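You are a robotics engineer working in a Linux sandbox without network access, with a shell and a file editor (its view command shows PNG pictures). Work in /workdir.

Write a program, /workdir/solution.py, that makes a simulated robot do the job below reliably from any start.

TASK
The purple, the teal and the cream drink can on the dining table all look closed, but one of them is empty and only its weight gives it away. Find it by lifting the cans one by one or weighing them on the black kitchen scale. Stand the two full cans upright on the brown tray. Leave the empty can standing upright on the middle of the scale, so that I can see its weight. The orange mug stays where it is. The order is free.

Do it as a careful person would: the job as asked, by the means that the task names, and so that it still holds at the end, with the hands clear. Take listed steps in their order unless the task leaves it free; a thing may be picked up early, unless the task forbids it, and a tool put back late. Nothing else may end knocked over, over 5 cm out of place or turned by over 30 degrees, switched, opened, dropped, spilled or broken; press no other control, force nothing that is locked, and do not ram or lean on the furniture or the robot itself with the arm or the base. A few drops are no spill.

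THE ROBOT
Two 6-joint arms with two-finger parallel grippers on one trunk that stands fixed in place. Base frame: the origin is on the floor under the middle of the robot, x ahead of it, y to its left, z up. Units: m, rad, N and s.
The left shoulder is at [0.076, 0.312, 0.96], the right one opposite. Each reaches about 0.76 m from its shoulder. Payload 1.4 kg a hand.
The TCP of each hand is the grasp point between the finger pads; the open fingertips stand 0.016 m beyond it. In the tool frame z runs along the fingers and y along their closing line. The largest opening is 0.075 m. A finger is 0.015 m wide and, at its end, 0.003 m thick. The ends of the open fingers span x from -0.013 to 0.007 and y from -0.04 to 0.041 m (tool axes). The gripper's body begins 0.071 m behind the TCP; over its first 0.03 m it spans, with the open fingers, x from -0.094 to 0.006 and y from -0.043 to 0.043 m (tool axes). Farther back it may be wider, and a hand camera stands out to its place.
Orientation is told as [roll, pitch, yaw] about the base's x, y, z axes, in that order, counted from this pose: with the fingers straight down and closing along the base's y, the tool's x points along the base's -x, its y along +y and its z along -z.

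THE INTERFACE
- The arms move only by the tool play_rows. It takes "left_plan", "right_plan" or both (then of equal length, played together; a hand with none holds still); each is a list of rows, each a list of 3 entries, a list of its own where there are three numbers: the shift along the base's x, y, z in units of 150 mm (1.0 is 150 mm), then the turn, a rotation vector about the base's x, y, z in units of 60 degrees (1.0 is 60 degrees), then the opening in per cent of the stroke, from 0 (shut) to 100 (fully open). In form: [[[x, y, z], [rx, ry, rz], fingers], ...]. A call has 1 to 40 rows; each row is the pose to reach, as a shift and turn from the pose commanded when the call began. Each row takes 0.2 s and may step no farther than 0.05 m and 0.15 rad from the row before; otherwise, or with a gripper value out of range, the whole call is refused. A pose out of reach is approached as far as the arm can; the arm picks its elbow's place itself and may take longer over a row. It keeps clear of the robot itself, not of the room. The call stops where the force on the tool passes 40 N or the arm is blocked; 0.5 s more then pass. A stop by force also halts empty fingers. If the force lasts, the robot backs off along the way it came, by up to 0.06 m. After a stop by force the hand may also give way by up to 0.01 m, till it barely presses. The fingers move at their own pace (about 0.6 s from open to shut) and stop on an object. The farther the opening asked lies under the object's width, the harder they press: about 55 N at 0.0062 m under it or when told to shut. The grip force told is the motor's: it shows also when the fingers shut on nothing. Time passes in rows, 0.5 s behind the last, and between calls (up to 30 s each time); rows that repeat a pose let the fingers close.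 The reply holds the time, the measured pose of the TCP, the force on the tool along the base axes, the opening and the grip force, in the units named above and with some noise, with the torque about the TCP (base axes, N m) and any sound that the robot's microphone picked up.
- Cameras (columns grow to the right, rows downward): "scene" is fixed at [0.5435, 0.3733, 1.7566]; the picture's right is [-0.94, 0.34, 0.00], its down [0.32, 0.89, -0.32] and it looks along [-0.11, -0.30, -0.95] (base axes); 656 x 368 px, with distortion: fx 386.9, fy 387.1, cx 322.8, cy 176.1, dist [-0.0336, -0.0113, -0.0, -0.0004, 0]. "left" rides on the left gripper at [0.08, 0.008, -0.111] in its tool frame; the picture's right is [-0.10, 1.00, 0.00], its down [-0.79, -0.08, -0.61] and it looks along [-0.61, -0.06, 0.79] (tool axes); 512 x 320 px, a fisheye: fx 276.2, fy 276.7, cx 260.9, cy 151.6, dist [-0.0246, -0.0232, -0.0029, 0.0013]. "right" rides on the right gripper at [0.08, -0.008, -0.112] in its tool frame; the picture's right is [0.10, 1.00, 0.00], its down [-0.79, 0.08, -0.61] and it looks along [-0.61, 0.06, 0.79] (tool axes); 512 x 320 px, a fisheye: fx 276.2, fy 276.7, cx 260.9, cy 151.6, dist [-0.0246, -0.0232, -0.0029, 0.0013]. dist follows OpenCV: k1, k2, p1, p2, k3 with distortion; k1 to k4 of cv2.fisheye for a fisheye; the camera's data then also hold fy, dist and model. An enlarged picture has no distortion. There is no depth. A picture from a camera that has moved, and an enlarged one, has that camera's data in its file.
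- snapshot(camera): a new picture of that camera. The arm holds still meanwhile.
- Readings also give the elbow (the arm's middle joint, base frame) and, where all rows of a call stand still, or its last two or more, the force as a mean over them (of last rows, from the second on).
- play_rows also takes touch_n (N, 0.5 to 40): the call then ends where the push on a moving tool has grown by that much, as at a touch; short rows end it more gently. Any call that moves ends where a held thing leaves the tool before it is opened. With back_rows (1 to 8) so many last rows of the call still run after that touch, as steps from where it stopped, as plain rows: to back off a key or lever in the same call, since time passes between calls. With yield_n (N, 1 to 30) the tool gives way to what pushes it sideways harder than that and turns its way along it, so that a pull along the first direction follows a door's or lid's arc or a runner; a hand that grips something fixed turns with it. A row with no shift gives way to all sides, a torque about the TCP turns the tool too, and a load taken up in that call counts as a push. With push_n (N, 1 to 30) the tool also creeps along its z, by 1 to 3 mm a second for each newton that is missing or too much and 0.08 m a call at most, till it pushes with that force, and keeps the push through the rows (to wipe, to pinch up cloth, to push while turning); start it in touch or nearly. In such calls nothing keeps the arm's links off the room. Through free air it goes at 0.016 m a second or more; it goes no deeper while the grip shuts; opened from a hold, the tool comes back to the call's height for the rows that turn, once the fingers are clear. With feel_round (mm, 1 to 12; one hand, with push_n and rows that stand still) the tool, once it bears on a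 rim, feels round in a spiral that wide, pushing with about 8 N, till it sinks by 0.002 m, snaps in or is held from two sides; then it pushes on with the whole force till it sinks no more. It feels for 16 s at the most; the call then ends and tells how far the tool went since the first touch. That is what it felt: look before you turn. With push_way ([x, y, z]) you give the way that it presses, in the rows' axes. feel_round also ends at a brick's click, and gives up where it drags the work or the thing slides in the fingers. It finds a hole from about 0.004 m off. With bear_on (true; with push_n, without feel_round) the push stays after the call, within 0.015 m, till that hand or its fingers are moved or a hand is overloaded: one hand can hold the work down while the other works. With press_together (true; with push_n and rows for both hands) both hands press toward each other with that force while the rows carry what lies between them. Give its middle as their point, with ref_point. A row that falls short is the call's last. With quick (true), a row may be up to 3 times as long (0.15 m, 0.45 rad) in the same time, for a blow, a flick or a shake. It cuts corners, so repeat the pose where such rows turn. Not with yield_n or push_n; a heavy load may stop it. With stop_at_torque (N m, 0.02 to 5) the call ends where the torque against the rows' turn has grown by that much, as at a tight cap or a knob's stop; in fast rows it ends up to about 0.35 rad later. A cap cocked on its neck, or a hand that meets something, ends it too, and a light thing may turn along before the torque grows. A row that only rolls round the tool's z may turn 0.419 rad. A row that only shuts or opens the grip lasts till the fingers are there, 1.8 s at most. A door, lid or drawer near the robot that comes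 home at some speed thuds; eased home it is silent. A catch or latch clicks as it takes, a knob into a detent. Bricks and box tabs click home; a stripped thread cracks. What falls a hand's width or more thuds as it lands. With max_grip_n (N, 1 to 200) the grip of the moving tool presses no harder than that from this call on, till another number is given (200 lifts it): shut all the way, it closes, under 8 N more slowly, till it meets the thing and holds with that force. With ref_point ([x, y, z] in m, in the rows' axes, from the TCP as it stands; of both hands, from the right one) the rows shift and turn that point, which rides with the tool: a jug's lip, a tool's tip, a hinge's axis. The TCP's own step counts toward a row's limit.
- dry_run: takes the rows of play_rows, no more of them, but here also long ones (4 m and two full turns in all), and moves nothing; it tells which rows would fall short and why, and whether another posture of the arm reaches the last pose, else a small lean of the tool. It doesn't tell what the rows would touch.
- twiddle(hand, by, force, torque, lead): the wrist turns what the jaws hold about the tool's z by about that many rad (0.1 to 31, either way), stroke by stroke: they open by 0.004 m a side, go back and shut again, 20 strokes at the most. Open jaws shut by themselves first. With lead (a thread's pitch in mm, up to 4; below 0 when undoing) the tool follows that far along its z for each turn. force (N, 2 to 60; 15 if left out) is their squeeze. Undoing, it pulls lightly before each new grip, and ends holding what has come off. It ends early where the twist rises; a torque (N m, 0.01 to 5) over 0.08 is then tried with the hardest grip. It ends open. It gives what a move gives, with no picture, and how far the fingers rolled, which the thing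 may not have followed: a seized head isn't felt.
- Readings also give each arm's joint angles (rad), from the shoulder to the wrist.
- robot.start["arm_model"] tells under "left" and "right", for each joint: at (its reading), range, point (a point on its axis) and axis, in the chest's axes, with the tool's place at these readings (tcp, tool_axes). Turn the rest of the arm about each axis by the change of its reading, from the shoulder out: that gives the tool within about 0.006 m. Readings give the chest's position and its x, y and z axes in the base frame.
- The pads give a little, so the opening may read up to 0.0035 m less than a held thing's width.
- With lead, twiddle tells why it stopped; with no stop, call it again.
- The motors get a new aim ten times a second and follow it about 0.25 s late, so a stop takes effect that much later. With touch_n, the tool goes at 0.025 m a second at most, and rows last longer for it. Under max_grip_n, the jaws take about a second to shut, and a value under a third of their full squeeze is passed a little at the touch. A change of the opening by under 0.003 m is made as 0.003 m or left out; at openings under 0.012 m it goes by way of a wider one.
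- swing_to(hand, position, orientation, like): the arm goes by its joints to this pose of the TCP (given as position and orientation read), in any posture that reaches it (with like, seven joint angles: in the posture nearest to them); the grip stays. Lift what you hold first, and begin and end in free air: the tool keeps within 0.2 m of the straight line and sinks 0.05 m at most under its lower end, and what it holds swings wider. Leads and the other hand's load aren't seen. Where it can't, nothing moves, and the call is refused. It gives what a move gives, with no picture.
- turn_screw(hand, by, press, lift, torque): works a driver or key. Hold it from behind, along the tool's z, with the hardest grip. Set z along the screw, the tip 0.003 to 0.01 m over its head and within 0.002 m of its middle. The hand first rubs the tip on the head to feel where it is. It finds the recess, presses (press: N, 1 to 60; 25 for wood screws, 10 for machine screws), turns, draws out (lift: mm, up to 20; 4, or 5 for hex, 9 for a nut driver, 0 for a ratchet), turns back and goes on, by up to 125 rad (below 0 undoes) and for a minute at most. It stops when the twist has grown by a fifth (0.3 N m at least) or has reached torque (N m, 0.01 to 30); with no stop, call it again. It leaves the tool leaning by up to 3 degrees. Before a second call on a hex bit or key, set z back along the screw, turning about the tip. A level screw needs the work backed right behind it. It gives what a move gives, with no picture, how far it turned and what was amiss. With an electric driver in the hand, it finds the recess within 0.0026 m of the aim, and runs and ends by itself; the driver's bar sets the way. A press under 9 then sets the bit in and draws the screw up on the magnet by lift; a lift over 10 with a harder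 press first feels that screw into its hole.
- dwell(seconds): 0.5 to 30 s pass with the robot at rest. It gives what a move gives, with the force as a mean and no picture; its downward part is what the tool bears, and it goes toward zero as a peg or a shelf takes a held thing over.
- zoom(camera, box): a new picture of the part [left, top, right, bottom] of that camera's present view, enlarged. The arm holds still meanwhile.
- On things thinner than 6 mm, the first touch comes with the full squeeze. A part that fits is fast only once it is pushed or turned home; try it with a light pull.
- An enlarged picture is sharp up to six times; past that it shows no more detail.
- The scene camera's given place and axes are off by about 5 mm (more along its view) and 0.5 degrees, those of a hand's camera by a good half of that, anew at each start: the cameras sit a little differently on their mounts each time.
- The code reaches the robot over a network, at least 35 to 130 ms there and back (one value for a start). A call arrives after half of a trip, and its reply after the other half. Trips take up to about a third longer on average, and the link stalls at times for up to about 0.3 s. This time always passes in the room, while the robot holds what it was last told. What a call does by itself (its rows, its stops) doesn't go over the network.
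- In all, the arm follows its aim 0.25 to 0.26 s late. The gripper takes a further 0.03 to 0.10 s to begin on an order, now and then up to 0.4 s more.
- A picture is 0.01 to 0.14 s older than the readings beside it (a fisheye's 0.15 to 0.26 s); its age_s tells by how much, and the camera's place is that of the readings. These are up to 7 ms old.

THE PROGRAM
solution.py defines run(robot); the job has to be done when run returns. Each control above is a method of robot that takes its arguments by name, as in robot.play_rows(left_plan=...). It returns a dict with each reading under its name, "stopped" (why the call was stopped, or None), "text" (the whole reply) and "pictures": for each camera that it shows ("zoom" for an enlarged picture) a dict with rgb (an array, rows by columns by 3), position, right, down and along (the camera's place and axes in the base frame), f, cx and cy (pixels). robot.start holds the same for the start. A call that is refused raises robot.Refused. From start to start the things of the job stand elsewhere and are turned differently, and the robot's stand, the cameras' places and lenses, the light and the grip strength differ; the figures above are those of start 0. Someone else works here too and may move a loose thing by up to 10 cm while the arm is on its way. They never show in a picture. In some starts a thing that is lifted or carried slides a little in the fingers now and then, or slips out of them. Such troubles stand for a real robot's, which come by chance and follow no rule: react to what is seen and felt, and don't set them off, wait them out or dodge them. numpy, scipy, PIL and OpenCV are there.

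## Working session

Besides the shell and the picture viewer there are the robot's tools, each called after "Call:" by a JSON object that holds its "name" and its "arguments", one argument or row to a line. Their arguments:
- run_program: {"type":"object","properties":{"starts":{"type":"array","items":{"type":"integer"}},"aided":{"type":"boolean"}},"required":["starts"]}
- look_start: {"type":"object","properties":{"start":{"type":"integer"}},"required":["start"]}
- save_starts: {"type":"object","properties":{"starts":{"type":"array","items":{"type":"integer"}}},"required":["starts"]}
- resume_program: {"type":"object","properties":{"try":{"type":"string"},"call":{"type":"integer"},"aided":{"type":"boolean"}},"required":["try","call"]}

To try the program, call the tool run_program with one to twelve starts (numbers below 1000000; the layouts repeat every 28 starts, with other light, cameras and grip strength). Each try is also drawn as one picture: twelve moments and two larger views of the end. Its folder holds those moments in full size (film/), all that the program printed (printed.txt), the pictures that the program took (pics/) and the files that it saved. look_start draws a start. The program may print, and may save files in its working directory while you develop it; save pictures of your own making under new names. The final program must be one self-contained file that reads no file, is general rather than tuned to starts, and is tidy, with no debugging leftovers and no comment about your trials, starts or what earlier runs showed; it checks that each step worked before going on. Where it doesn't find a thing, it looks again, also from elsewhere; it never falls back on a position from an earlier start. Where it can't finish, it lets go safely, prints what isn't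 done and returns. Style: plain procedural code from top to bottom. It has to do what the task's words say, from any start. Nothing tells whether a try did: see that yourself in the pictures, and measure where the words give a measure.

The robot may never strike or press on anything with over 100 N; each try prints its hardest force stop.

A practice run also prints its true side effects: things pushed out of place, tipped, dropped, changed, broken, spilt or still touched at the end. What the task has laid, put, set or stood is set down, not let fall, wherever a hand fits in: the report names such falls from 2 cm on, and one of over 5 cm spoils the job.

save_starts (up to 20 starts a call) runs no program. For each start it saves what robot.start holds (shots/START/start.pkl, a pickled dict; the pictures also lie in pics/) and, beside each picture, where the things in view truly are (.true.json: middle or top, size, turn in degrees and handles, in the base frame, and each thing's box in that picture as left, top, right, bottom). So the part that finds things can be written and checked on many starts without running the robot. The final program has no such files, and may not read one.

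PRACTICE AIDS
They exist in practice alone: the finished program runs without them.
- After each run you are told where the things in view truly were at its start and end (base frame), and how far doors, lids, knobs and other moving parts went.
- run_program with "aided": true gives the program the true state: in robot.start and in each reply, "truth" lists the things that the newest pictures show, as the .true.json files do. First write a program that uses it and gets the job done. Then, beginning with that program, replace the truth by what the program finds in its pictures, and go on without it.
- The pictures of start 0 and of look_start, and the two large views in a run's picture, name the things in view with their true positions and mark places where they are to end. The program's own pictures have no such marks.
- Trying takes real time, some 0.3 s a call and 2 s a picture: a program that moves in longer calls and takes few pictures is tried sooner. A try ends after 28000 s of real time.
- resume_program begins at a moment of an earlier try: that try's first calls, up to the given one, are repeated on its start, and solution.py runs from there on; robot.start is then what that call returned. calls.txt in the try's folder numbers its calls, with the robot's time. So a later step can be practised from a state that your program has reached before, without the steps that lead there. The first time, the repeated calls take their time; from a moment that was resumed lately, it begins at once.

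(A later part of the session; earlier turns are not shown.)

Call:
{"name": "run_program", "arguments": {
  "starts": [300,301,302,303,304,305,306,307,308,309,310,311]
}}

```text
start 300: the program ran to its end; ended at 242 s after 172 calls; force stops 0; side effects: none; picture: runs/046_start300/film.png
truly, at the start (base frame, m): drink can middle [0.315, 0.181, 0.808], turned 143.0 degrees; amenity tray middle [0.636, 0.106, 0.758], turned -5.0 degrees; drink can middle [0.311, -0.115, 0.808], turned -139.0 degrees; empty can middle [0.387, 0.056, 0.808], turned -70.0 degrees; kitchen scale pan top [0.58, -0.131, 0.765], turned 180.0 degrees; kitchen scale tare button middle [0.525, -0.027, 0.766], slid to -0.0 (shut 0.0, open 0.002); kitchen scale middle [0.58, -0.113, 0.756], turned 180.0 degrees
truly, at the end (base frame, m): drink can middle [0.663, 0.097, 0.813], turned -171.0 degrees; amenity tray middle [0.636, 0.106, 0.758], turned -5.0 degrees; drink can middle [0.577, 0.111, 0.813], turned -99.0 degrees; empty can middle [0.585, -0.13, 0.826], turned -90.0 degrees; kitchen scale pan top [0.58, -0.131, 0.765], turned 180.0 degrees
truly, parts that move: kitchen scale tare button slides from 0 (shut) to 2 (open) mm: -0 at the start, -0 to -0 on the way, -0 at the end
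Done: the full cans stand on the tray and the empty one on the scale.

start 301: the program ran to its end; ended at 243 s after 171 calls; force stops 0; side effects: none; picture: runs/046_start301/film.png
truly, at the start (base frame, m): drink can middle [0.414, 0.251, 0.808], turned -17.0 degrees; amenity tray middle [0.68, 0.233, 0.758], turned -4.0 degrees; drink can middle [0.427, -0.09, 0.808], turned -82.0 degrees; empty can middle [0.315, 0.116, 0.808], turned -132.0 degrees; kitchen scale pan top [0.58, -0.081, 0.765], turned 180.0 degrees; kitchen scale tare button middle [0.525, 0.023, 0.766], slid to -0.0 (shut 0.0, open 0.002); kitchen scale middle [0.58, -0.063, 0.756], turned 180.0 degrees
truly, at the end (base frame, m): drink can middle [0.724, 0.232, 0.813], turned 3.0 degrees; amenity tray middle [0.68, 0.233, 0.758], turned -4.0 degrees; drink can middle [0.633, 0.231, 0.813], turned -41.0 degrees; empty can middle [0.576, -0.076, 0.826], turned -147.0 degrees; kitchen scale pan top [0.58, -0.081, 0.765], turned 180.0 degrees
truly, parts that move: kitchen scale tare button slides from 0 (shut) to 2 (open) mm: -0 at the start, -0 to -0 on the way, -0 at the end
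Done: the full cans stand on the tray and the empty one on the scale.

start 302: the program ran to its end; ended at 241 s after 173 calls; force stops 0; side effects: none; picture: runs/046_start302/film.png
truly, at the start (base frame, m): drink can middle [0.347, 0.104, 0.808], turned 33.0 degrees; amenity tray middle [0.606, 0.166, 0.758], turned -26.0 degrees; drink can middle [0.324, -0.167, 0.808], turned 63.0 degrees; empty can middle [0.387, -0.011, 0.808], turned 147.0 degrees; kitchen scale pan top [0.58, -0.131, 0.765], turned 180.0 degrees; kitchen scale tare button middle [0.525, -0.027, 0.766], slid to -0.0 (shut 0.0, open 0.002); kitchen scale middle [0.58, -0.113, 0.756], turned 180.0 degrees
truly, at the end (base frame, m): drink can middle [0.656, 0.148, 0.813], turned 71.0 degrees; amenity tray middle [0.606, 0.166, 0.758], turned -26.0 degrees; drink can middle [0.577, 0.183, 0.813], turned 113.0 degrees; empty can middle [0.581, -0.131, 0.826], turned 134.0 degrees; kitchen scale pan top [0.58, -0.131, 0.765], turned 180.0 degrees
truly, parts that move: kitchen scale tare button slides from 0 (shut) to 2 (open) mm: -0 at the start, -0 to -0 on the way, -0 at the end
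Done: the full cans stand on the tray and the empty one on the scale.

start 303: the program ran to its end; ended at 225 s after 164 calls; force stops 0; side effects: none; picture: runs/046_start303/film.png
truly, at the start (base frame, m): drink can middle [0.358, 0.209, 0.808], turned -157.0 degrees; amenity tray middle [0.587, 0.173, 0.758], turned -5.0 degrees; drink can middle [0.314, -0.119, 0.808], turned 142.0 degrees; empty can middle [0.44, 0.024, 0.808], turned -3.0 degrees; kitchen scale pan top [0.58, -0.081, 0.765], turned 180.0 degrees; kitchen scale tare button middle [0.525, 0.023, 0.766], slid to -0.0 (shut 0.0, open 0.002); kitchen scale middle [0.58, -0.063, 0.756], turned 180.0 degrees
truly, at the end (base frame, m): drink can middle [0.636, 0.175, 0.813], turned -132.0 degrees; amenity tray middle [0.587, 0.173, 0.758], turned -5.0 degrees; drink can middle [0.534, 0.171, 0.813], turned -174.0 degrees; empty can middle [0.585, -0.08, 0.826], turned -4.0 degrees; kitchen scale pan top [0.58, -0.081, 0.765], turned -180.0 degrees
truly, parts that move: kitchen scale tare button slides from 0 (shut) to 2 (open) mm: -0 at the start, -0 to -0 on the way, -0 at the end
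Done: the full cans stand on the tray and the empty one on the scale.

start 304: the program ran to its end; ended at 271 s after 190 calls; force stops 0; side effects: none; picture: runs/046_start304/film.png
truly, at the start (base frame, m): drink can middle [0.308, 0.189, 0.808], turned 169.0 degrees; amenity tray middle [0.656, 0.171, 0.758], turned -169.0 degrees; drink can middle [0.375, -0.154, 0.808], turned 2.0 degrees; empty can middle [0.382, 0.021, 0.808], turned -107.0 degrees; kitchen scale pan top [0.58, -0.081, 0.765], turned 180.0 degrees; kitchen scale tare button middle [0.525, 0.023, 0.766], slid to -0.0 (shut 0.0, open 0.002); kitchen scale middle [0.58, -0.063, 0.756], turned 180.0 degrees
truly, at the end (base frame, m): drink can middle [0.694, 0.188, 0.813], turned -138.0 degrees; amenity tray middle [0.656, 0.171, 0.758], turned -169.0 degrees; drink can middle [0.603, 0.154, 0.813], turned 52.0 degrees; empty can middle [0.58, -0.08, 0.826], turned -159.0 degrees; kitchen scale pan top [0.58, -0.081, 0.765], turned 180.0 degrees
truly, parts that move: kitchen scale tare button slides from 0 (shut) to 2 (open) mm: -0 at the start, -0 to -0 on the way, -0 at the end
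Setback: the can is not where it was seen
Done: the full cans stand on the tray and the empty one on the scale.

start 305: the program ran to its end; ended at 258 s after 185 calls; force stops 0; side effects: none; picture: runs/046_start305/film.png
truly, at the start (base frame, m): drink can middle [0.468, 0.111, 0.808], turned -107.0 degrees; amenity tray middle [0.665, 0.147, 0.758], turned -157.0 degrees; drink can middle [0.316, -0.121, 0.808], turned 101.0 degrees; empty can middle [0.303, 0.038, 0.808], turned 13.0 degrees; kitchen scale pan top [0.58, -0.131, 0.765], turned 180.0 degrees; kitchen scale tare button middle [0.525, -0.027, 0.766], slid to -0.0 (shut 0.0, open 0.002); kitchen scale middle [0.58, -0.113, 0.756], turned 180.0 degrees
truly, at the end (base frame, m): drink can middle [0.709, 0.165, 0.813], turned -92.0 degrees; amenity tray middle [0.665, 0.147, 0.758], turned -157.0 degrees; drink can middle [0.622, 0.127, 0.813], turned 147.0 degrees; empty can middle [0.577, -0.119, 0.826], turned -4.0 degrees; kitchen scale pan top [0.58, -0.131, 0.765], turned 180.0 degrees
truly, parts that move: kitchen scale tare button slides from 0 (shut) to 2 (open) mm: -0 at the start, -0 to -0 on the way, -0 at the end
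Setback: the can is not where it was seen
Done: the full cans stand on the tray and the empty one on the scale.

start 306: the program ran to its end; ended at 227 s after 161 calls; force stops 0; side effects: none; picture: runs/046_start306/film.png
truly, at the start (base frame, m): drink can middle [0.41, 0.164, 0.808], turned -161.0 degrees; amenity tray middle [0.59, 0.107, 0.758], turned 180.0 degrees; drink can middle [0.428, -0.1, 0.808], turned 6.0 degrees; empty can middle [0.354, 0.03, 0.808], turned 82.0 degrees; kitchen scale pan top [0.58, -0.131, 0.765], turned 180.0 degrees; kitchen scale tare button middle [0.525, -0.027, 0.766], slid to -0.0 (shut 0.0, open 0.002); kitchen scale middle [0.58, -0.113, 0.756], turned 180.0 degrees
truly, at the end (base frame, m): drink can middle [0.639, 0.107, 0.813], turned -154.0 degrees; amenity tray middle [0.59, 0.107, 0.758], turned 180.0 degrees; drink can middle [0.543, 0.106, 0.813], turned 41.0 degrees; empty can middle [0.575, -0.129, 0.826], turned 57.0 degrees; kitchen scale pan top [0.58, -0.131, 0.765], turned 180.0 degrees
truly, parts that move: kitchen scale tare button slides from 0 (shut) to 2 (open) mm: -0 at the start, -0 to -0 on the way, -0 at the end
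Done: the full cans stand on the tray and the empty one on the scale.

start 307: the program ran to its end; ended at 228 s after 170 calls; force stops 0; side effects: none; picture: runs/046_start307/film.png
truly, at the start (base frame, m): drink can middle [0.455, 0.134, 0.808], turned -4.0 degrees; amenity tray middle [0.685, 0.181, 0.758], turned -168.0 degrees; drink can middle [0.373, -0.165, 0.808], turned -21.0 degrees; empty can middle [0.394, 0.049, 0.808], turned -89.0 degrees; kitchen scale pan top [0.58, -0.131, 0.765], turned 180.0 degrees; kitchen scale tare button middle [0.525, -0.027, 0.766], slid to -0.0 (shut 0.0, open 0.002); kitchen scale middle [0.58, -0.113, 0.756], turned 180.0 degrees
truly, at the end (base frame, m): drink can middle [0.712, 0.196, 0.813], turned 50.0 degrees; amenity tray middle [0.685, 0.181, 0.758], turned -168.0 degrees; drink can middle [0.637, 0.176, 0.813], turned 25.0 degrees; empty can middle [0.582, -0.129, 0.826], turned -108.0 degrees; kitchen scale pan top [0.58, -0.131, 0.765], turned -180.0 degrees
truly, parts that move: kitchen scale tare button slides from 0 (shut) to 2 (open) mm: -0 at the start, -0 to -0 on the way, -0 at the end
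Done: the full cans stand on the tray and the empty one on the scale.

start 308: the program ran to its end; ended at 240 s after 170 calls; force stops 0; side effects: none; picture: runs/046_start308/film.png
truly, at the start (base frame, m): drink can middle [0.44, 0.163, 0.808], turned 156.0 degrees; amenity tray middle [0.648, 0.211, 0.758], turned 153.0 degrees; drink can middle [0.445, -0.126, 0.808], turned 49.0 degrees; empty can middle [0.383, 0.03, 0.808], turned -151.0 degrees; kitchen scale pan top [0.63, -0.081, 0.765], turned 180.0 degrees; kitchen scale tare button middle [0.575, 0.023, 0.766], slid to -0.0 (shut 0.0, open 0.002); kitchen scale middle [0.63, -0.063, 0.756], turned 180.0 degrees
truly, at the end (base frame, m): drink can middle [0.696, 0.183, 0.813], turned 166.0 degrees; amenity tray middle [0.648, 0.211, 0.758], turned 153.0 degrees; drink can middle [0.62, 0.226, 0.813], turned 91.0 degrees; empty can middle [0.63, -0.087, 0.826], turned -155.0 degrees; kitchen scale pan top [0.63, -0.081, 0.765], turned 180.0 degrees
truly, parts that move: kitchen scale tare button slides from 0 (shut) to 2 (open) mm: -0 at the start, -0 to -0 on the way, -0 at the end
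Done: the full cans stand on the tray and the empty one on the scale.

start 309: the program ran to its end; ended at 239 s after 173 calls; force stops 0; side effects: none; picture: runs/046_start309/film.png
truly, at the start (base frame, m): drink can middle [0.367, 0.144, 0.808], turned 137.0 degrees; amenity tray middle [0.698, 0.111, 0.758], turned -176.0 degrees; drink can middle [0.36, -0.101, 0.808], turned -168.0 degrees; empty can middle [0.395, 0.021, 0.808], turned 94.0 degrees; kitchen scale pan top [0.63, -0.181, 0.765], turned 180.0 degrees; kitchen scale tare button middle [0.575, -0.077, 0.766], slid to -0.0 (shut 0.0, open 0.002); kitchen scale middle [0.63, -0.163, 0.756], turned 180.0 degrees
truly, at the end (base frame, m): drink can middle [0.732, 0.115, 0.813], turned 169.0 degrees; amenity tray middle [0.698, 0.111, 0.758], turned -176.0 degrees; drink can middle [0.645, 0.106, 0.813], turned -124.0 degrees; empty can middle [0.63, -0.184, 0.826], turned 73.0 degrees; kitchen scale pan top [0.63, -0.181, 0.765], turned 180.0 degrees
truly, parts that move: kitchen scale tare button slides from 0 (shut) to 2 (open) mm: -0 at the start, -0 to -0 on the way, -0 at the end
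Done: the full cans stand on the tray and the empty one on the scale.

start 310: the program ran to its end; ended at 253 s after 175 calls; force stops 0; side effects: none; picture: runs/046_start310/film.png
truly, at the start (base frame, m): drink can middle [0.438, 0.14, 0.808], turned -50.0 degrees; amenity tray middle [0.685, 0.1, 0.758], turned 16.0 degrees; drink can middle [0.471, -0.103, 0.808], turned 12.0 degrees; empty can middle [0.422, 0.007, 0.808], turned 130.0 degrees; kitchen scale pan top [0.63, -0.181, 0.765], turned 180.0 degrees; kitchen scale tare button middle [0.575, -0.077, 0.766], slid to -0.0 (shut 0.0, open 0.002); kitchen scale middle [0.63, -0.163, 0.756], turned 180.0 degrees
truly, at the end (base frame, m): drink can middle [0.732, 0.115, 0.813], turned -33.0 degrees; amenity tray middle [0.685, 0.1, 0.758], turned 16.0 degrees; drink can middle [0.643, 0.087, 0.813], turned 48.0 degrees; empty can middle [0.627, -0.174, 0.826], turned 147.0 degrees; kitchen scale pan top [0.63, -0.181, 0.765], turned 180.0 degrees
truly, parts that move: kitchen scale tare button slides from 0 (shut) to 2 (open) mm: -0 at the start, -0 to -0 on the way, -0 at the end
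Setback: the can is not where it was seen
Done: the full cans stand on the tray and the empty one on the scale.

start 311: the program ran to its end; ended at 308 s after 213 calls; force stops 0; side effects: none; picture: runs/046_start311/film.png
truly, at the start (base frame, m): drink can middle [0.364, 0.114, 0.808], turned 86.0 degrees; amenity tray middle [0.66, 0.15, 0.758], turned -1.0 degrees; drink can middle [0.472, -0.122, 0.808], turned -109.0 degrees; empty can middle [0.413, -0.003, 0.808], turned -56.0 degrees; kitchen scale pan top [0.63, -0.131, 0.765], turned 180.0 degrees; kitchen scale tare button middle [0.575, -0.027, 0.766], slid to -0.0 (shut 0.0, open 0.002); kitchen scale middle [0.63, -0.113, 0.756], turned 180.0 degrees
truly, at the end (base frame, m): drink can middle [0.701, 0.146, 0.813], turned 122.0 degrees; amenity tray middle [0.66, 0.15, 0.758], turned -1.0 degrees; drink can middle [0.608, 0.144, 0.813], turned -78.0 degrees; empty can middle [0.631, -0.129, 0.826], turned -75.0 degrees; kitchen scale pan top [0.63, -0.131, 0.765], turned 180.0 degrees
truly, parts that move: kitchen scale tare button slides from 0 (shut) to 2 (open) mm: -0 at the start, -0 to -0 on the way, -0 at the end
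Setback: the can is not where it was seen
Setback: the can slipped out of the fingers
Done: the full cans stand on the tray and the empty one on the scale.
```

View /workdir/runs/046_start311/film.png

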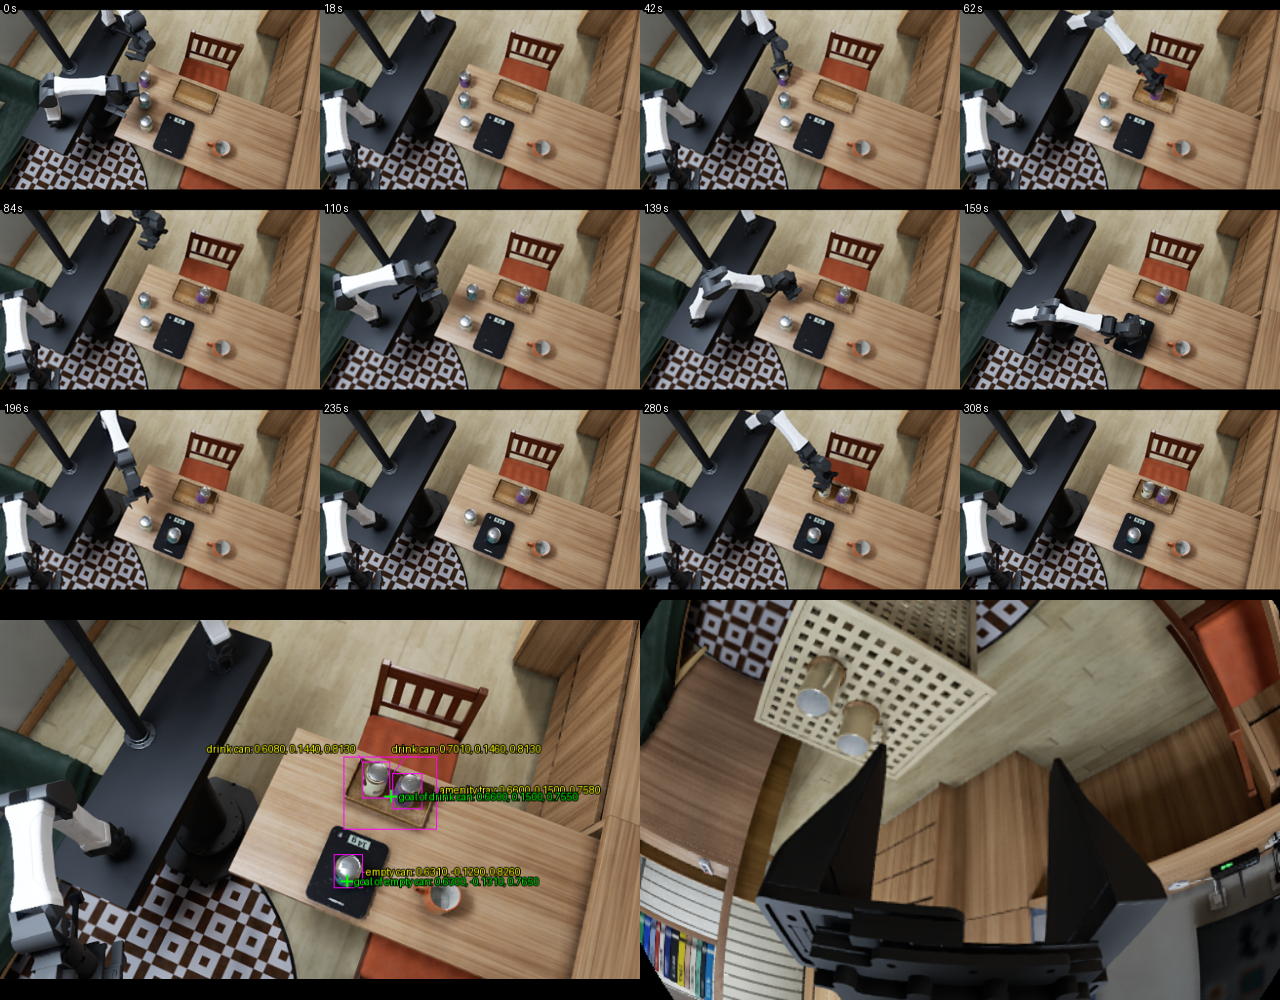

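Call:
{"name": "run_program", "arguments": {
  "starts": [312,313,314,315,316,317,318,319,320,321,322,323]
}}

```text
start 312: the program ran to its end; ended at 253 s after 181 calls; force stops 0; side effects: none; picture: runs/047_start312/film.png
truly, at the start (base frame, m): drink can middle [0.312, 0.199, 0.808], turned -51.0 degrees; amenity tray middle [0.649, 0.163, 0.758], turned 170.0 degrees; drink can middle [0.32, -0.05, 0.808], turned -89.0 degrees; empty can middle [0.415, 0.027, 0.808], turned -66.0 degrees; kitchen scale pan top [0.58, -0.081, 0.765], turned 180.0 degrees; kitchen scale tare button middle [0.525, 0.023, 0.766], slid to -0.0 (shut 0.0, open 0.002); kitchen scale middle [0.58, -0.063, 0.756], turned 180.0 degrees
truly, at the end (base frame, m): drink can middle [0.697, 0.165, 0.813], turned -3.0 degrees; amenity tray middle [0.649, 0.163, 0.758], turned 170.0 degrees; drink can middle [0.598, 0.17, 0.813], turned -49.0 degrees; empty can middle [0.578, -0.082, 0.826], turned -35.0 degrees; kitchen scale pan top [0.58, -0.081, 0.765], turned 180.0 degrees
truly, parts that move: kitchen scale tare button slides from 0 (shut) to 2 (open) mm: -0 at the start, -0 to -0 on the way, -0 at the end
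Setback: the can is not where it was seen
Done: the full cans stand on the tray and the empty one on the scale.

start 313: the program ran to its end; ended at 259 s after 188 calls; force stops 0; side effects: none; picture: runs/047_start313/film.png
truly, at the start (base frame, m): drink can middle [0.402, 0.131, 0.808], turned -35.0 degrees; amenity tray middle [0.642, 0.162, 0.758], turned 155.0 degrees; drink can middle [0.312, -0.202, 0.808], turned 126.0 degrees; empty can middle [0.331, -0.078, 0.808], turned -146.0 degrees; kitchen scale pan top [0.58, -0.131, 0.765], turned 180.0 degrees; kitchen scale tare button middle [0.525, -0.027, 0.766], slid to -0.0 (shut 0.0, open 0.002); kitchen scale middle [0.58, -0.113, 0.756], turned 180.0 degrees
truly, at the end (base frame, m): drink can middle [0.681, 0.142, 0.813], turned -24.0 degrees; amenity tray middle [0.642, 0.162, 0.758], turned 155.0 degrees; drink can middle [0.593, 0.176, 0.813], turned 176.0 degrees; empty can middle [0.577, -0.133, 0.826], turned -102.0 degrees; kitchen scale pan top [0.58, -0.131, 0.765], turned 180.0 degrees
truly, parts that move: kitchen scale tare button slides from 0 (shut) to 2 (open) mm: -0 at the start, -0 to -0 on the way, -0 at the end
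Setback: the can is not where it was seen
Done: the full cans stand on the tray and the empty one on the scale.

start 314: the program ran to its end; ended at 255 s after 185 calls; force stops 0; side effects: none; picture: runs/047_start314/film.png
truly, at the start (base frame, m): drink can middle [0.496, 0.126, 0.808], turned -140.0 degrees; amenity tray middle [0.7, 0.215, 0.758], turned 11.0 degrees; drink can middle [0.485, -0.077, 0.808], turned -140.0 degrees; empty can middle [0.381, 0.035, 0.808], turned -134.0 degrees; kitchen scale pan top [0.63, -0.081, 0.765], turned 180.0 degrees; kitchen scale tare button middle [0.575, 0.023, 0.766], slid to -0.0 (shut 0.0, open 0.002); kitchen scale middle [0.63, -0.063, 0.756], turned 180.0 degrees
truly, at the end (base frame, m): drink can middle [0.742, 0.221, 0.813], turned -126.0 degrees; amenity tray middle [0.7, 0.215, 0.758], turned 11.0 degrees; drink can middle [0.653, 0.203, 0.813], turned -108.0 degrees; empty can middle [0.631, -0.08, 0.826], turned -140.0 degrees; kitchen scale pan top [0.63, -0.081, 0.765], turned 180.0 degrees
truly, parts that move: kitchen scale tare button slides from 0 (shut) to 2 (open) mm: -0 at the start, -0 to -0 on the way, -0 at the end
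Setback: the can is not where it was seen
Done: the full cans stand on the tray and the empty one on the scale.

start 315: the program ran to its end; ended at 590 s after 397 calls; force stops 0; side effects: none; picture: runs/047_start315/film.png
truly, at the start (base frame, m): drink can middle [0.455, 0.067, 0.808], turned -42.0 degrees; amenity tray middle [0.751, 0.093, 0.758], turned -157.0 degrees; drink can middle [0.441, -0.196, 0.808], turned 139.0 degrees; empty can middle [0.465, -0.046, 0.808], turned -18.0 degrees; kitchen scale pan top [0.63, -0.181, 0.765], turned 180.0 degrees; kitchen scale tare button middle [0.575, -0.077, 0.766], slid to -0.0 (shut 0.0, open 0.002); kitchen scale middle [0.63, -0.163, 0.756], turned 180.0 degrees
truly, at the end (base frame, m): drink can middle [0.749, 0.118, 0.813], turned -12.0 degrees; amenity tray middle [0.751, 0.093, 0.758], turned -157.0 degrees; drink can middle [0.69, 0.069, 0.813], turned -155.0 degrees; empty can middle [0.629, -0.177, 0.826], turned -20.0 degrees
truly, parts that move: kitchen scale tare button slides from 0 (shut) to 2 (open) mm: -0 at the start, -0 to -0 on the way, -0 at the end
Setback: the can slipped out of the fingers
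Setback: the can is not where it was seen
Done: the full cans stand on the tray and the empty one on the scale.

start 316: the program ran to its end; ended at 253 s after 183 calls; force stops 0; side effects: none; picture: runs/047_start316/film.png
truly, at the start (base frame, m): drink can middle [0.337, 0.153, 0.808], turned 161.0 degrees; amenity tray middle [0.547, 0.137, 0.758], turned 1.0 degrees; drink can middle [0.352, -0.206, 0.808], turned 106.0 degrees; empty can middle [0.407, -0.071, 0.808], turned -8.0 degrees; kitchen scale pan top [0.58, -0.181, 0.765], turned 180.0 degrees; kitchen scale tare button middle [0.525, -0.077, 0.766], slid to -0.0 (shut 0.0, open 0.002); kitchen scale middle [0.58, -0.163, 0.756], turned 180.0 degrees
truly, at the end (base frame, m): drink can middle [0.595, 0.138, 0.813], turned 173.0 degrees; amenity tray middle [0.547, 0.137, 0.758], turned 1.0 degrees; drink can middle [0.503, 0.133, 0.813], turned 146.0 degrees; empty can middle [0.582, -0.179, 0.826], turned -19.0 degrees; kitchen scale pan top [0.58, -0.181, 0.765], turned 180.0 degrees
truly, parts that move: kitchen scale tare button slides from 0 (shut) to 2 (open) mm: -0 at the start, -0 to -0 on the way, -0 at the end
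Setback: the can is not where it was seen
Done: the full cans stand on the tray and the empty one on the scale.

start 317: the program ran to its end; ended at 371 s after 247 calls; force stops 0; side effects: none; picture: runs/047_start317/film.png
truly, at the start (base frame, m): drink can middle [0.33, 0.172, 0.808], turned -89.0 degrees; amenity tray middle [0.73, 0.136, 0.758], turned -174.0 degrees; drink can middle [0.431, -0.055, 0.808], turned -122.0 degrees; empty can middle [0.326, 0.057, 0.808], turned 14.0 degrees; kitchen scale pan top [0.58, -0.131, 0.765], turned 180.0 degrees; kitchen scale tare button middle [0.525, -0.027, 0.766], slid to -0.0 (shut 0.0, open 0.002); kitchen scale middle [0.58, -0.113, 0.756], turned 180.0 degrees
truly, at the end (base frame, m): drink can middle [0.746, 0.148, 0.813], turned -41.0 degrees; amenity tray middle [0.73, 0.136, 0.758], turned -174.0 degrees; drink can middle [0.664, 0.138, 0.813], turned -84.0 degrees; empty can middle [0.577, -0.123, 0.826], turned -22.0 degrees
truly, parts that move: kitchen scale tare button slides from 0 (shut) to 2 (open) mm: -0 at the start, -0 to -0 on the way, -0 at the end
Setback: the can slipped out of the fingers
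Done: the full cans stand on the tray and the empty one on the scale.

start 318: the program ran to its end; ended at 324 s after 217 calls; force stops 0; side effects: none; picture: runs/047_start318/film.png
truly, at the start (base frame, m): drink can middle [0.324, 0.116, 0.808], turned 172.0 degrees; amenity tray middle [0.689, 0.103, 0.758], turned 177.0 degrees; drink can middle [0.35, -0.14, 0.808], turned 115.0 degrees; empty can middle [0.309, -0.005, 0.808], turned -168.0 degrees; kitchen scale pan top [0.58, -0.131, 0.765], turned 180.0 degrees; kitchen scale tare button middle [0.525, -0.027, 0.766], slid to -0.0 (shut 0.0, open 0.002); kitchen scale middle [0.58, -0.113, 0.756], turned 180.0 degrees
truly, at the end (base frame, m): drink can middle [0.73, 0.104, 0.813], turned -130.0 degrees; amenity tray middle [0.689, 0.103, 0.758], turned 177.0 degrees; drink can middle [0.641, 0.104, 0.813], turned 153.0 degrees; empty can middle [0.582, -0.13, 0.826], turned 151.0 degrees; kitchen scale pan top [0.58, -0.131, 0.765], turned 180.0 degrees
truly, parts that move: kitchen scale tare button slides from 0 (shut) to 2 (open) mm: -0 at the start, -0 to -0 on the way, -0 at the end
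Setback: the can is not where it was seen
Setback: the can slipped out of the fingers
Done: the full cans stand on the tray and the empty one on the scale.

start 319: the program ran to its end; ended at 261 s after 181 calls; force stops 0; side effects: none; picture: runs/047_start319/film.png
truly, at the start (base frame, m): drink can middle [0.33, 0.115, 0.808], turned -107.0 degrees; amenity tray middle [0.65, 0.165, 0.758], turned -164.0 degrees; drink can middle [0.306, -0.124, 0.808], turned -111.0 degrees; empty can middle [0.403, -0.095, 0.808], turned 180.0 degrees; kitchen scale pan top [0.58, -0.131, 0.765], turned 180.0 degrees; kitchen scale tare button middle [0.525, -0.027, 0.766], slid to -0.0 (shut 0.0, open 0.002); kitchen scale middle [0.58, -0.113, 0.756], turned 180.0 degrees
truly, at the end (base frame, m): drink can middle [0.692, 0.187, 0.813], turned -57.0 degrees; amenity tray middle [0.65, 0.165, 0.758], turned -164.0 degrees; drink can middle [0.601, 0.152, 0.813], turned -45.0 degrees; empty can middle [0.582, -0.128, 0.826], turned 180.0 degrees; kitchen scale pan top [0.58, -0.131, 0.765], turned 180.0 degrees
truly, parts that move: kitchen scale tare button slides from 0 (shut) to 2 (open) mm: -0 at the start, -0 to -0 on the way, -0 at the end
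Setback: the can is not where it was seen
Done: the full cans stand on the tray and the empty one on the scale.

start 320: the program ran to its end; ended at 244 s after 169 calls; force stops 0; side effects: none; picture: runs/047_start320/film.png
truly, at the start (base frame, m): drink can middle [0.383, 0.151, 0.808], turned -104.0 degrees; amenity tray middle [0.608, 0.191, 0.758], turned 15.0 degrees; drink can middle [0.356, -0.04, 0.808], turned -118.0 degrees; empty can middle [0.4, 0.057, 0.808], turned 180.0 degrees; kitchen scale pan top [0.58, -0.081, 0.765], turned 180.0 degrees; kitchen scale tare button middle [0.525, 0.023, 0.766], slid to -0.0 (shut 0.0, open 0.002); kitchen scale middle [0.58, -0.063, 0.756], turned 180.0 degrees
truly, at the end (base frame, m): drink can middle [0.653, 0.199, 0.813], turned -58.0 degrees; amenity tray middle [0.608, 0.191, 0.758], turned 15.0 degrees; drink can middle [0.564, 0.17, 0.813], turned -72.0 degrees; empty can middle [0.583, -0.076, 0.826], turned -139.0 degrees; kitchen scale pan top [0.58, -0.081, 0.765], turned 180.0 degrees
truly, parts that move: kitchen scale tare button slides from 0 (shut) to 2 (open) mm: -0 at the start, -0 to -0 on the way, -0 at the end
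Done: the full cans stand on the tray and the empty one on the scale.

start 321: the program ran to its end; ended at 268 s after 182 calls; force stops 0; side effects: none; picture: runs/047_start321/film.png
truly, at the start (base frame, m): drink can middle [0.324, 0.143, 0.808], turned 108.0 degrees; amenity tray middle [0.547, 0.122, 0.758], turned 174.0 degrees; drink can middle [0.338, -0.174, 0.808], turned 63.0 degrees; empty can middle [0.408, -0.035, 0.808], turned -22.0 degrees; kitchen scale pan top [0.58, -0.131, 0.765], turned 180.0 degrees; kitchen scale tare button middle [0.525, -0.027, 0.766], slid to -0.0 (shut 0.0, open 0.002); kitchen scale middle [0.58, -0.113, 0.756], turned 180.0 degrees
truly, at the end (base frame, m): drink can middle [0.59, 0.114, 0.813], turned 143.0 degrees; amenity tray middle [0.547, 0.122, 0.758], turned 174.0 degrees; drink can middle [0.497, 0.121, 0.813], turned 100.0 degrees; empty can middle [0.579, -0.134, 0.826], turned -32.0 degrees; kitchen scale pan top [0.58, -0.131, 0.765], turned 180.0 degrees
truly, parts that move: kitchen scale tare button slides from 0 (shut) to 2 (open) mm: -0 at the start, -0 to -0 on the way, -0 at the end
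Setback: the can is not where it was seen
Done: the full cans stand on the tray and the empty one on the scale.

start 322: the program ran to its end; ended at 250 s after 180 calls; force stops 0; side effects: none; picture: runs/047_start322/film.png
truly, at the start (base frame, m): drink can middle [0.393, 0.179, 0.808], turned 42.0 degrees; amenity tray middle [0.724, 0.18, 0.758], turned 175.0 degrees; drink can middle [0.372, -0.093, 0.808], turned -10.0 degrees; empty can middle [0.352, 0.037, 0.808], turned -18.0 degrees; kitchen scale pan top [0.58, -0.081, 0.765], turned -180.0 degrees; kitchen scale tare button middle [0.525, 0.023, 0.766], slid to -0.0 (shut 0.0, open 0.002); kitchen scale middle [0.58, -0.063, 0.756], turned -180.0 degrees
truly, at the end (base frame, m): drink can middle [0.758, 0.181, 0.813], turned 72.0 degrees; amenity tray middle [0.724, 0.18, 0.758], turned 175.0 degrees; drink can middle [0.672, 0.181, 0.813], turned 31.0 degrees; empty can middle [0.576, -0.081, 0.826], turned -12.0 degrees; kitchen scale pan top [0.58, -0.081, 0.765], turned -180.0 degrees
truly, parts that move: kitchen scale tare button slides from 0 (shut) to 2 (open) mm: -0 at the start, -0 to -0 on the way, -0 at the end
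Done: the full cans stand on the tray and the empty one on the scale.

start 323: the program ran to its end; ended at 233 s after 173 calls; force stops 0; side effects: none; picture: runs/047_start323/film.png
truly, at the start (base frame, m): drink can middle [0.434, 0.252, 0.808], turned -102.0 degrees; amenity tray middle [0.656, 0.182, 0.758], turned 178.0 degrees; drink can middle [0.427, -0.092, 0.808], turned -53.0 degrees; empty can middle [0.445, 0.109, 0.808], turned -12.0 degrees; kitchen scale pan top [0.58, -0.081, 0.765], turned 180.0 degrees; kitchen scale tare button middle [0.525, 0.023, 0.766], slid to -0.0 (shut 0.0, open 0.002); kitchen scale middle [0.58, -0.063, 0.756], turned 180.0 degrees
truly, at the end (base frame, m): drink can middle [0.704, 0.182, 0.813], turned -106.0 degrees; amenity tray middle [0.656, 0.182, 0.758], turned 178.0 degrees; drink can middle [0.606, 0.185, 0.813], turned -20.0 degrees; empty can middle [0.583, -0.077, 0.826], turned -16.0 degrees; kitchen scale pan top [0.58, -0.081, 0.765], turned 180.0 degrees
truly, parts that move: kitchen scale tare button slides from 0 (shut) to 2 (open) mm: -0 at the start, -0 to -0 on the way, -0 at the end
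Done: the full cans stand on the tray and the empty one on the scale.
```

View /workdir/runs/047_start315/film.png

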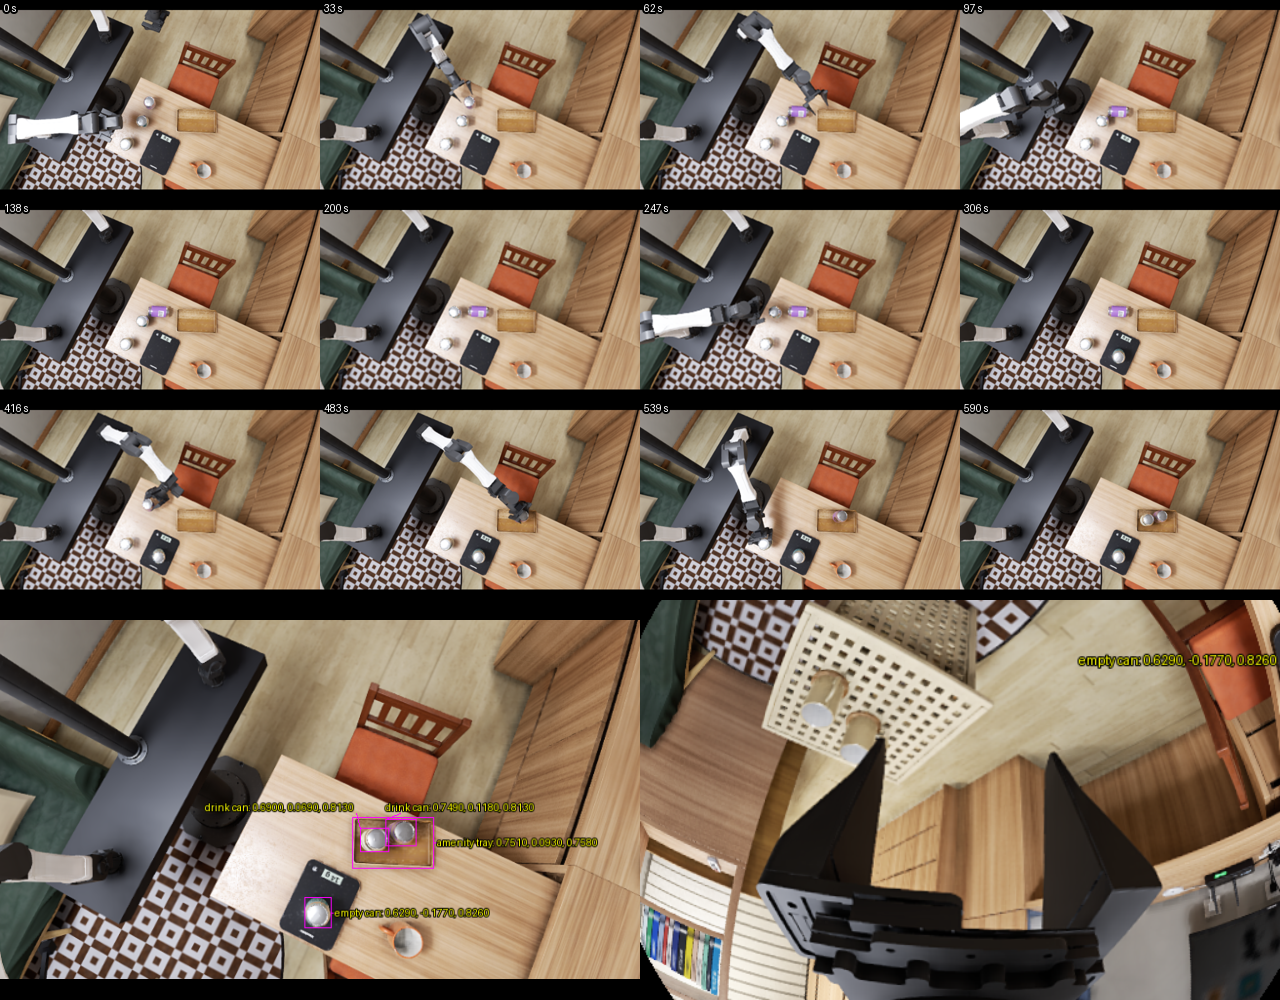

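```bash
cd /workdir && cmp solution.py exp/final1.py && echo same && ls runs/047_start315 runs/047_start315/pics | head -20; head -c 600 runs/047_start315/calls.txt; for s in 046_start311 047_start315 047_start317 047_start318; do echo $s $(ls runs/$s/pics/*scene*.png | wc -l) $(ls runs/$s/pics/*zoom*.png | wc -l); done
```

```text
same
runs/047_start315:
calls.txt
film
film.png
pics
printed.txt
solution.py

runs/047_start315/pics:
000_left.json
000_left.png
000_right.json
000_right.png
000_scene.json
000_scene.png
006_scene.json
006_scene.png
007_zoom.json
007_zoom.png
008_zoom.json
1 2.0 s play_rows
2 3.4 s play_rows
3 5.4 s play_rows
4 9.7 s play_rows
5 9.8 s snapshot
6 11.0 s zoom
7 12.1 s zoom
8 12.6 s zoom
9 12.7 s zoom
10 12.9 s zoom
11 15.5 s play_rows
12 19.8 s play_rows
13 22.4 s play_rows
14 27.4 s play_rows
15 27.5 s snapshot
16 30.0 s play_rows
17 30.1 s snapshot
18 31.1 s zoom
19 32.6 s play_rows
20 34.8 s play_rows
21 37.3 s play_rows
22 38.7 s play_rows
23 38.8 s snapshot
24 40.4 s play_rows
25 42.2 s play_rows
26 42.3 s snapshot
27 43.8 s play_rows
28 43.9 s snapshot
29 46.0 s play_rows
30 47.8 s play_rows
31 47.9 s snapshot
32 50.5 s play_rows
33 50.6 s s046_start311 14 25
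047_start315 18 91
047_start317 16 26
047_start318 13 26
```

Call:
{"name": "run_program", "arguments": {
  "starts": [324,325,326,327]
}}

```text
start 324: the program ran to its end; ended at 222 s after 165 calls; force stops 0; side effects: none; picture: runs/048_start324/film.png
truly, at the start (base frame, m): drink can middle [0.334, 0.085, 0.808], turned -34.0 degrees; amenity tray middle [0.608, 0.11, 0.758], turned -7.0 degrees; drink can middle [0.307, -0.111, 0.808], turned -97.0 degrees; empty can middle [0.425, -0.081, 0.808], turned 13.0 degrees; kitchen scale pan top [0.58, -0.181, 0.765], turned 180.0 degrees; kitchen scale tare button middle [0.525, -0.077, 0.766], slid to -0.0 (shut 0.0, open 0.002); kitchen scale middle [0.58, -0.163, 0.756], turned 180.0 degrees
truly, at the end (base frame, m): drink can middle [0.652, 0.104, 0.813], turned 7.0 degrees; amenity tray middle [0.608, 0.11, 0.758], turned -7.0 degrees; drink can middle [0.552, 0.11, 0.813], turned -63.0 degrees; empty can middle [0.584, -0.185, 0.826], turned -30.0 degrees; kitchen scale pan top [0.58, -0.181, 0.765], turned 180.0 degrees
truly, parts that move: kitchen scale tare button slides from 0 (shut) to 2 (open) mm: -0 at the start, -0 to -0 on the way, -0 at the end
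Done: the full cans stand on the tray and the empty one on the scale.

start 325: the program ran to its end; ended at 239 s after 180 calls; force stops 0; side effects: none; picture: runs/048_start325/film.png
truly, at the start (base frame, m): drink can middle [0.349, 0.185, 0.808], turned -149.0 degrees; amenity tray middle [0.608, 0.202, 0.758], turned 32.0 degrees; drink can middle [0.338, -0.04, 0.808], turned -76.0 degrees; empty can middle [0.433, 0.022, 0.808], turned 80.0 degrees; kitchen scale pan top [0.58, -0.081, 0.765], turned 180.0 degrees; kitchen scale tare button middle [0.525, 0.023, 0.766], slid to -0.0 (shut 0.0, open 0.002); kitchen scale middle [0.58, -0.063, 0.756], turned 180.0 degrees
truly, at the end (base frame, m): drink can middle [0.647, 0.221, 0.813], turned -104.0 degrees; amenity tray middle [0.608, 0.202, 0.758], turned 32.0 degrees; drink can middle [0.567, 0.164, 0.813], turned -16.0 degrees; empty can middle [0.58, -0.085, 0.826], turned 35.0 degrees; kitchen scale pan top [0.58, -0.081, 0.765], turned 180.0 degrees
truly, parts that move: kitchen scale tare button slides from 0 (shut) to 2 (open) mm: -0 at the start, -0 to -0 on the way, -0 at the end
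Setback: the can is not where it was seen
Done: the full cans stand on the tray and the empty one on the scale.

start 326: the program ran to its end; ended at 278 s after 202 calls; force stops 0; side effects: none; picture: runs/048_start326/film.png
truly, at the start (base frame, m): drink can middle [0.344, 0.166, 0.808], turned -116.0 degrees; amenity tray middle [0.648, 0.101, 0.758], turned 1.0 degrees; drink can middle [0.354, -0.139, 0.808], turned 90.0 degrees; empty can middle [0.373, -0.046, 0.808], turned -51.0 degrees; kitchen scale pan top [0.58, -0.131, 0.765], turned 180.0 degrees; kitchen scale tare button middle [0.525, -0.027, 0.766], slid to -0.0 (shut 0.0, open 0.002); kitchen scale middle [0.58, -0.113, 0.756], turned 180.0 degrees
truly, at the end (base frame, m): drink can middle [0.695, 0.11, 0.813], turned -77.0 degrees; amenity tray middle [0.648, 0.101, 0.758], turned 1.0 degrees; drink can middle [0.598, 0.093, 0.813], turned 115.0 degrees; empty can middle [0.58, -0.131, 0.826], turned -12.0 degrees; kitchen scale pan top [0.58, -0.131, 0.765], turned 180.0 degrees
truly, parts that move: kitchen scale tare button slides from 0 (shut) to 2 (open) mm: -0 at the start, -0 to -0 on the way, -0 at the end
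Setback: the can slipped out of the fingers
Done: the full cans stand on the tray and the empty one on the scale.

start 327: the program ran to its end; ended at 255 s after 184 calls; force stops 0; side effects: none; picture: runs/048_start327/film.png
truly, at the start (base frame, m): drink can middle [0.387, 0.234, 0.808], turned -25.0 degrees; amenity tray middle [0.631, 0.192, 0.758], turned 10.0 degrees; drink can middle [0.429, -0.088, 0.808], turned 151.0 degrees; empty can middle [0.33, 0.103, 0.808], turned 107.0 degrees; kitchen scale pan top [0.58, -0.081, 0.765], turned -180.0 degrees; kitchen scale tare button middle [0.525, 0.023, 0.766], slid to -0.0 (shut 0.0, open 0.002); kitchen scale middle [0.58, -0.063, 0.756], turned -180.0 degrees
truly, at the end (base frame, m): drink can middle [0.646, 0.198, 0.813], turned -36.0 degrees; amenity tray middle [0.631, 0.192, 0.758], turned 10.0 degrees; drink can middle [0.572, 0.16, 0.813], turned -155.0 degrees; empty can middle [0.575, -0.082, 0.826], turned 94.0 degrees
truly, parts that move: kitchen scale tare button slides from 0 (shut) to 2 (open) mm: -0 at the start, -0 to -0 on the way, -0 at the end
Setback: the can is not where it was seen
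Done: the full cans stand on the tray and the empty one on the scale.
```

```bash
cd /workdir && cmp solution.py runs/048_start327/solution.py && echo "solution.py is the file that was run"; grep -l "slipped\|slid" runs/04[678]_*/printed.txt; echo "not where seen:" $(grep -l "not where" runs/04[678]_*/printed.txt | wc -l); python - <<'EOF'
import cv2,glob,numpy as np
ims=[]
for d,skip in (('046_start311',0),('047_start317',0),('047_start318',0),('048_start326',0)):
    f=sorted(glob.glob('runs/%s/pics/*_scene.png'%d)); print(d,len(f),len(glob.glob('runs/%s/pics/*_zoom.png'%d)))
im=[cv2.imread('runs/%s/film.png'%d)[:600] for d in ('047_start317','047_start318','048_start326')]
cv2.imwrite('pics/slips_final.png',np.vstack(im))
EOF
```

```text
solution.py is the file that was run
runs/046_start311/printed.txt
runs/047_start315/printed.txt
runs/047_start317/printed.txt
runs/047_start318/printed.txt
runs/048_start326/printed.txt
not where seen: 14
046_start311 14 25
047_start317 16 26
047_start318 13 26
048_start326 12 20
```

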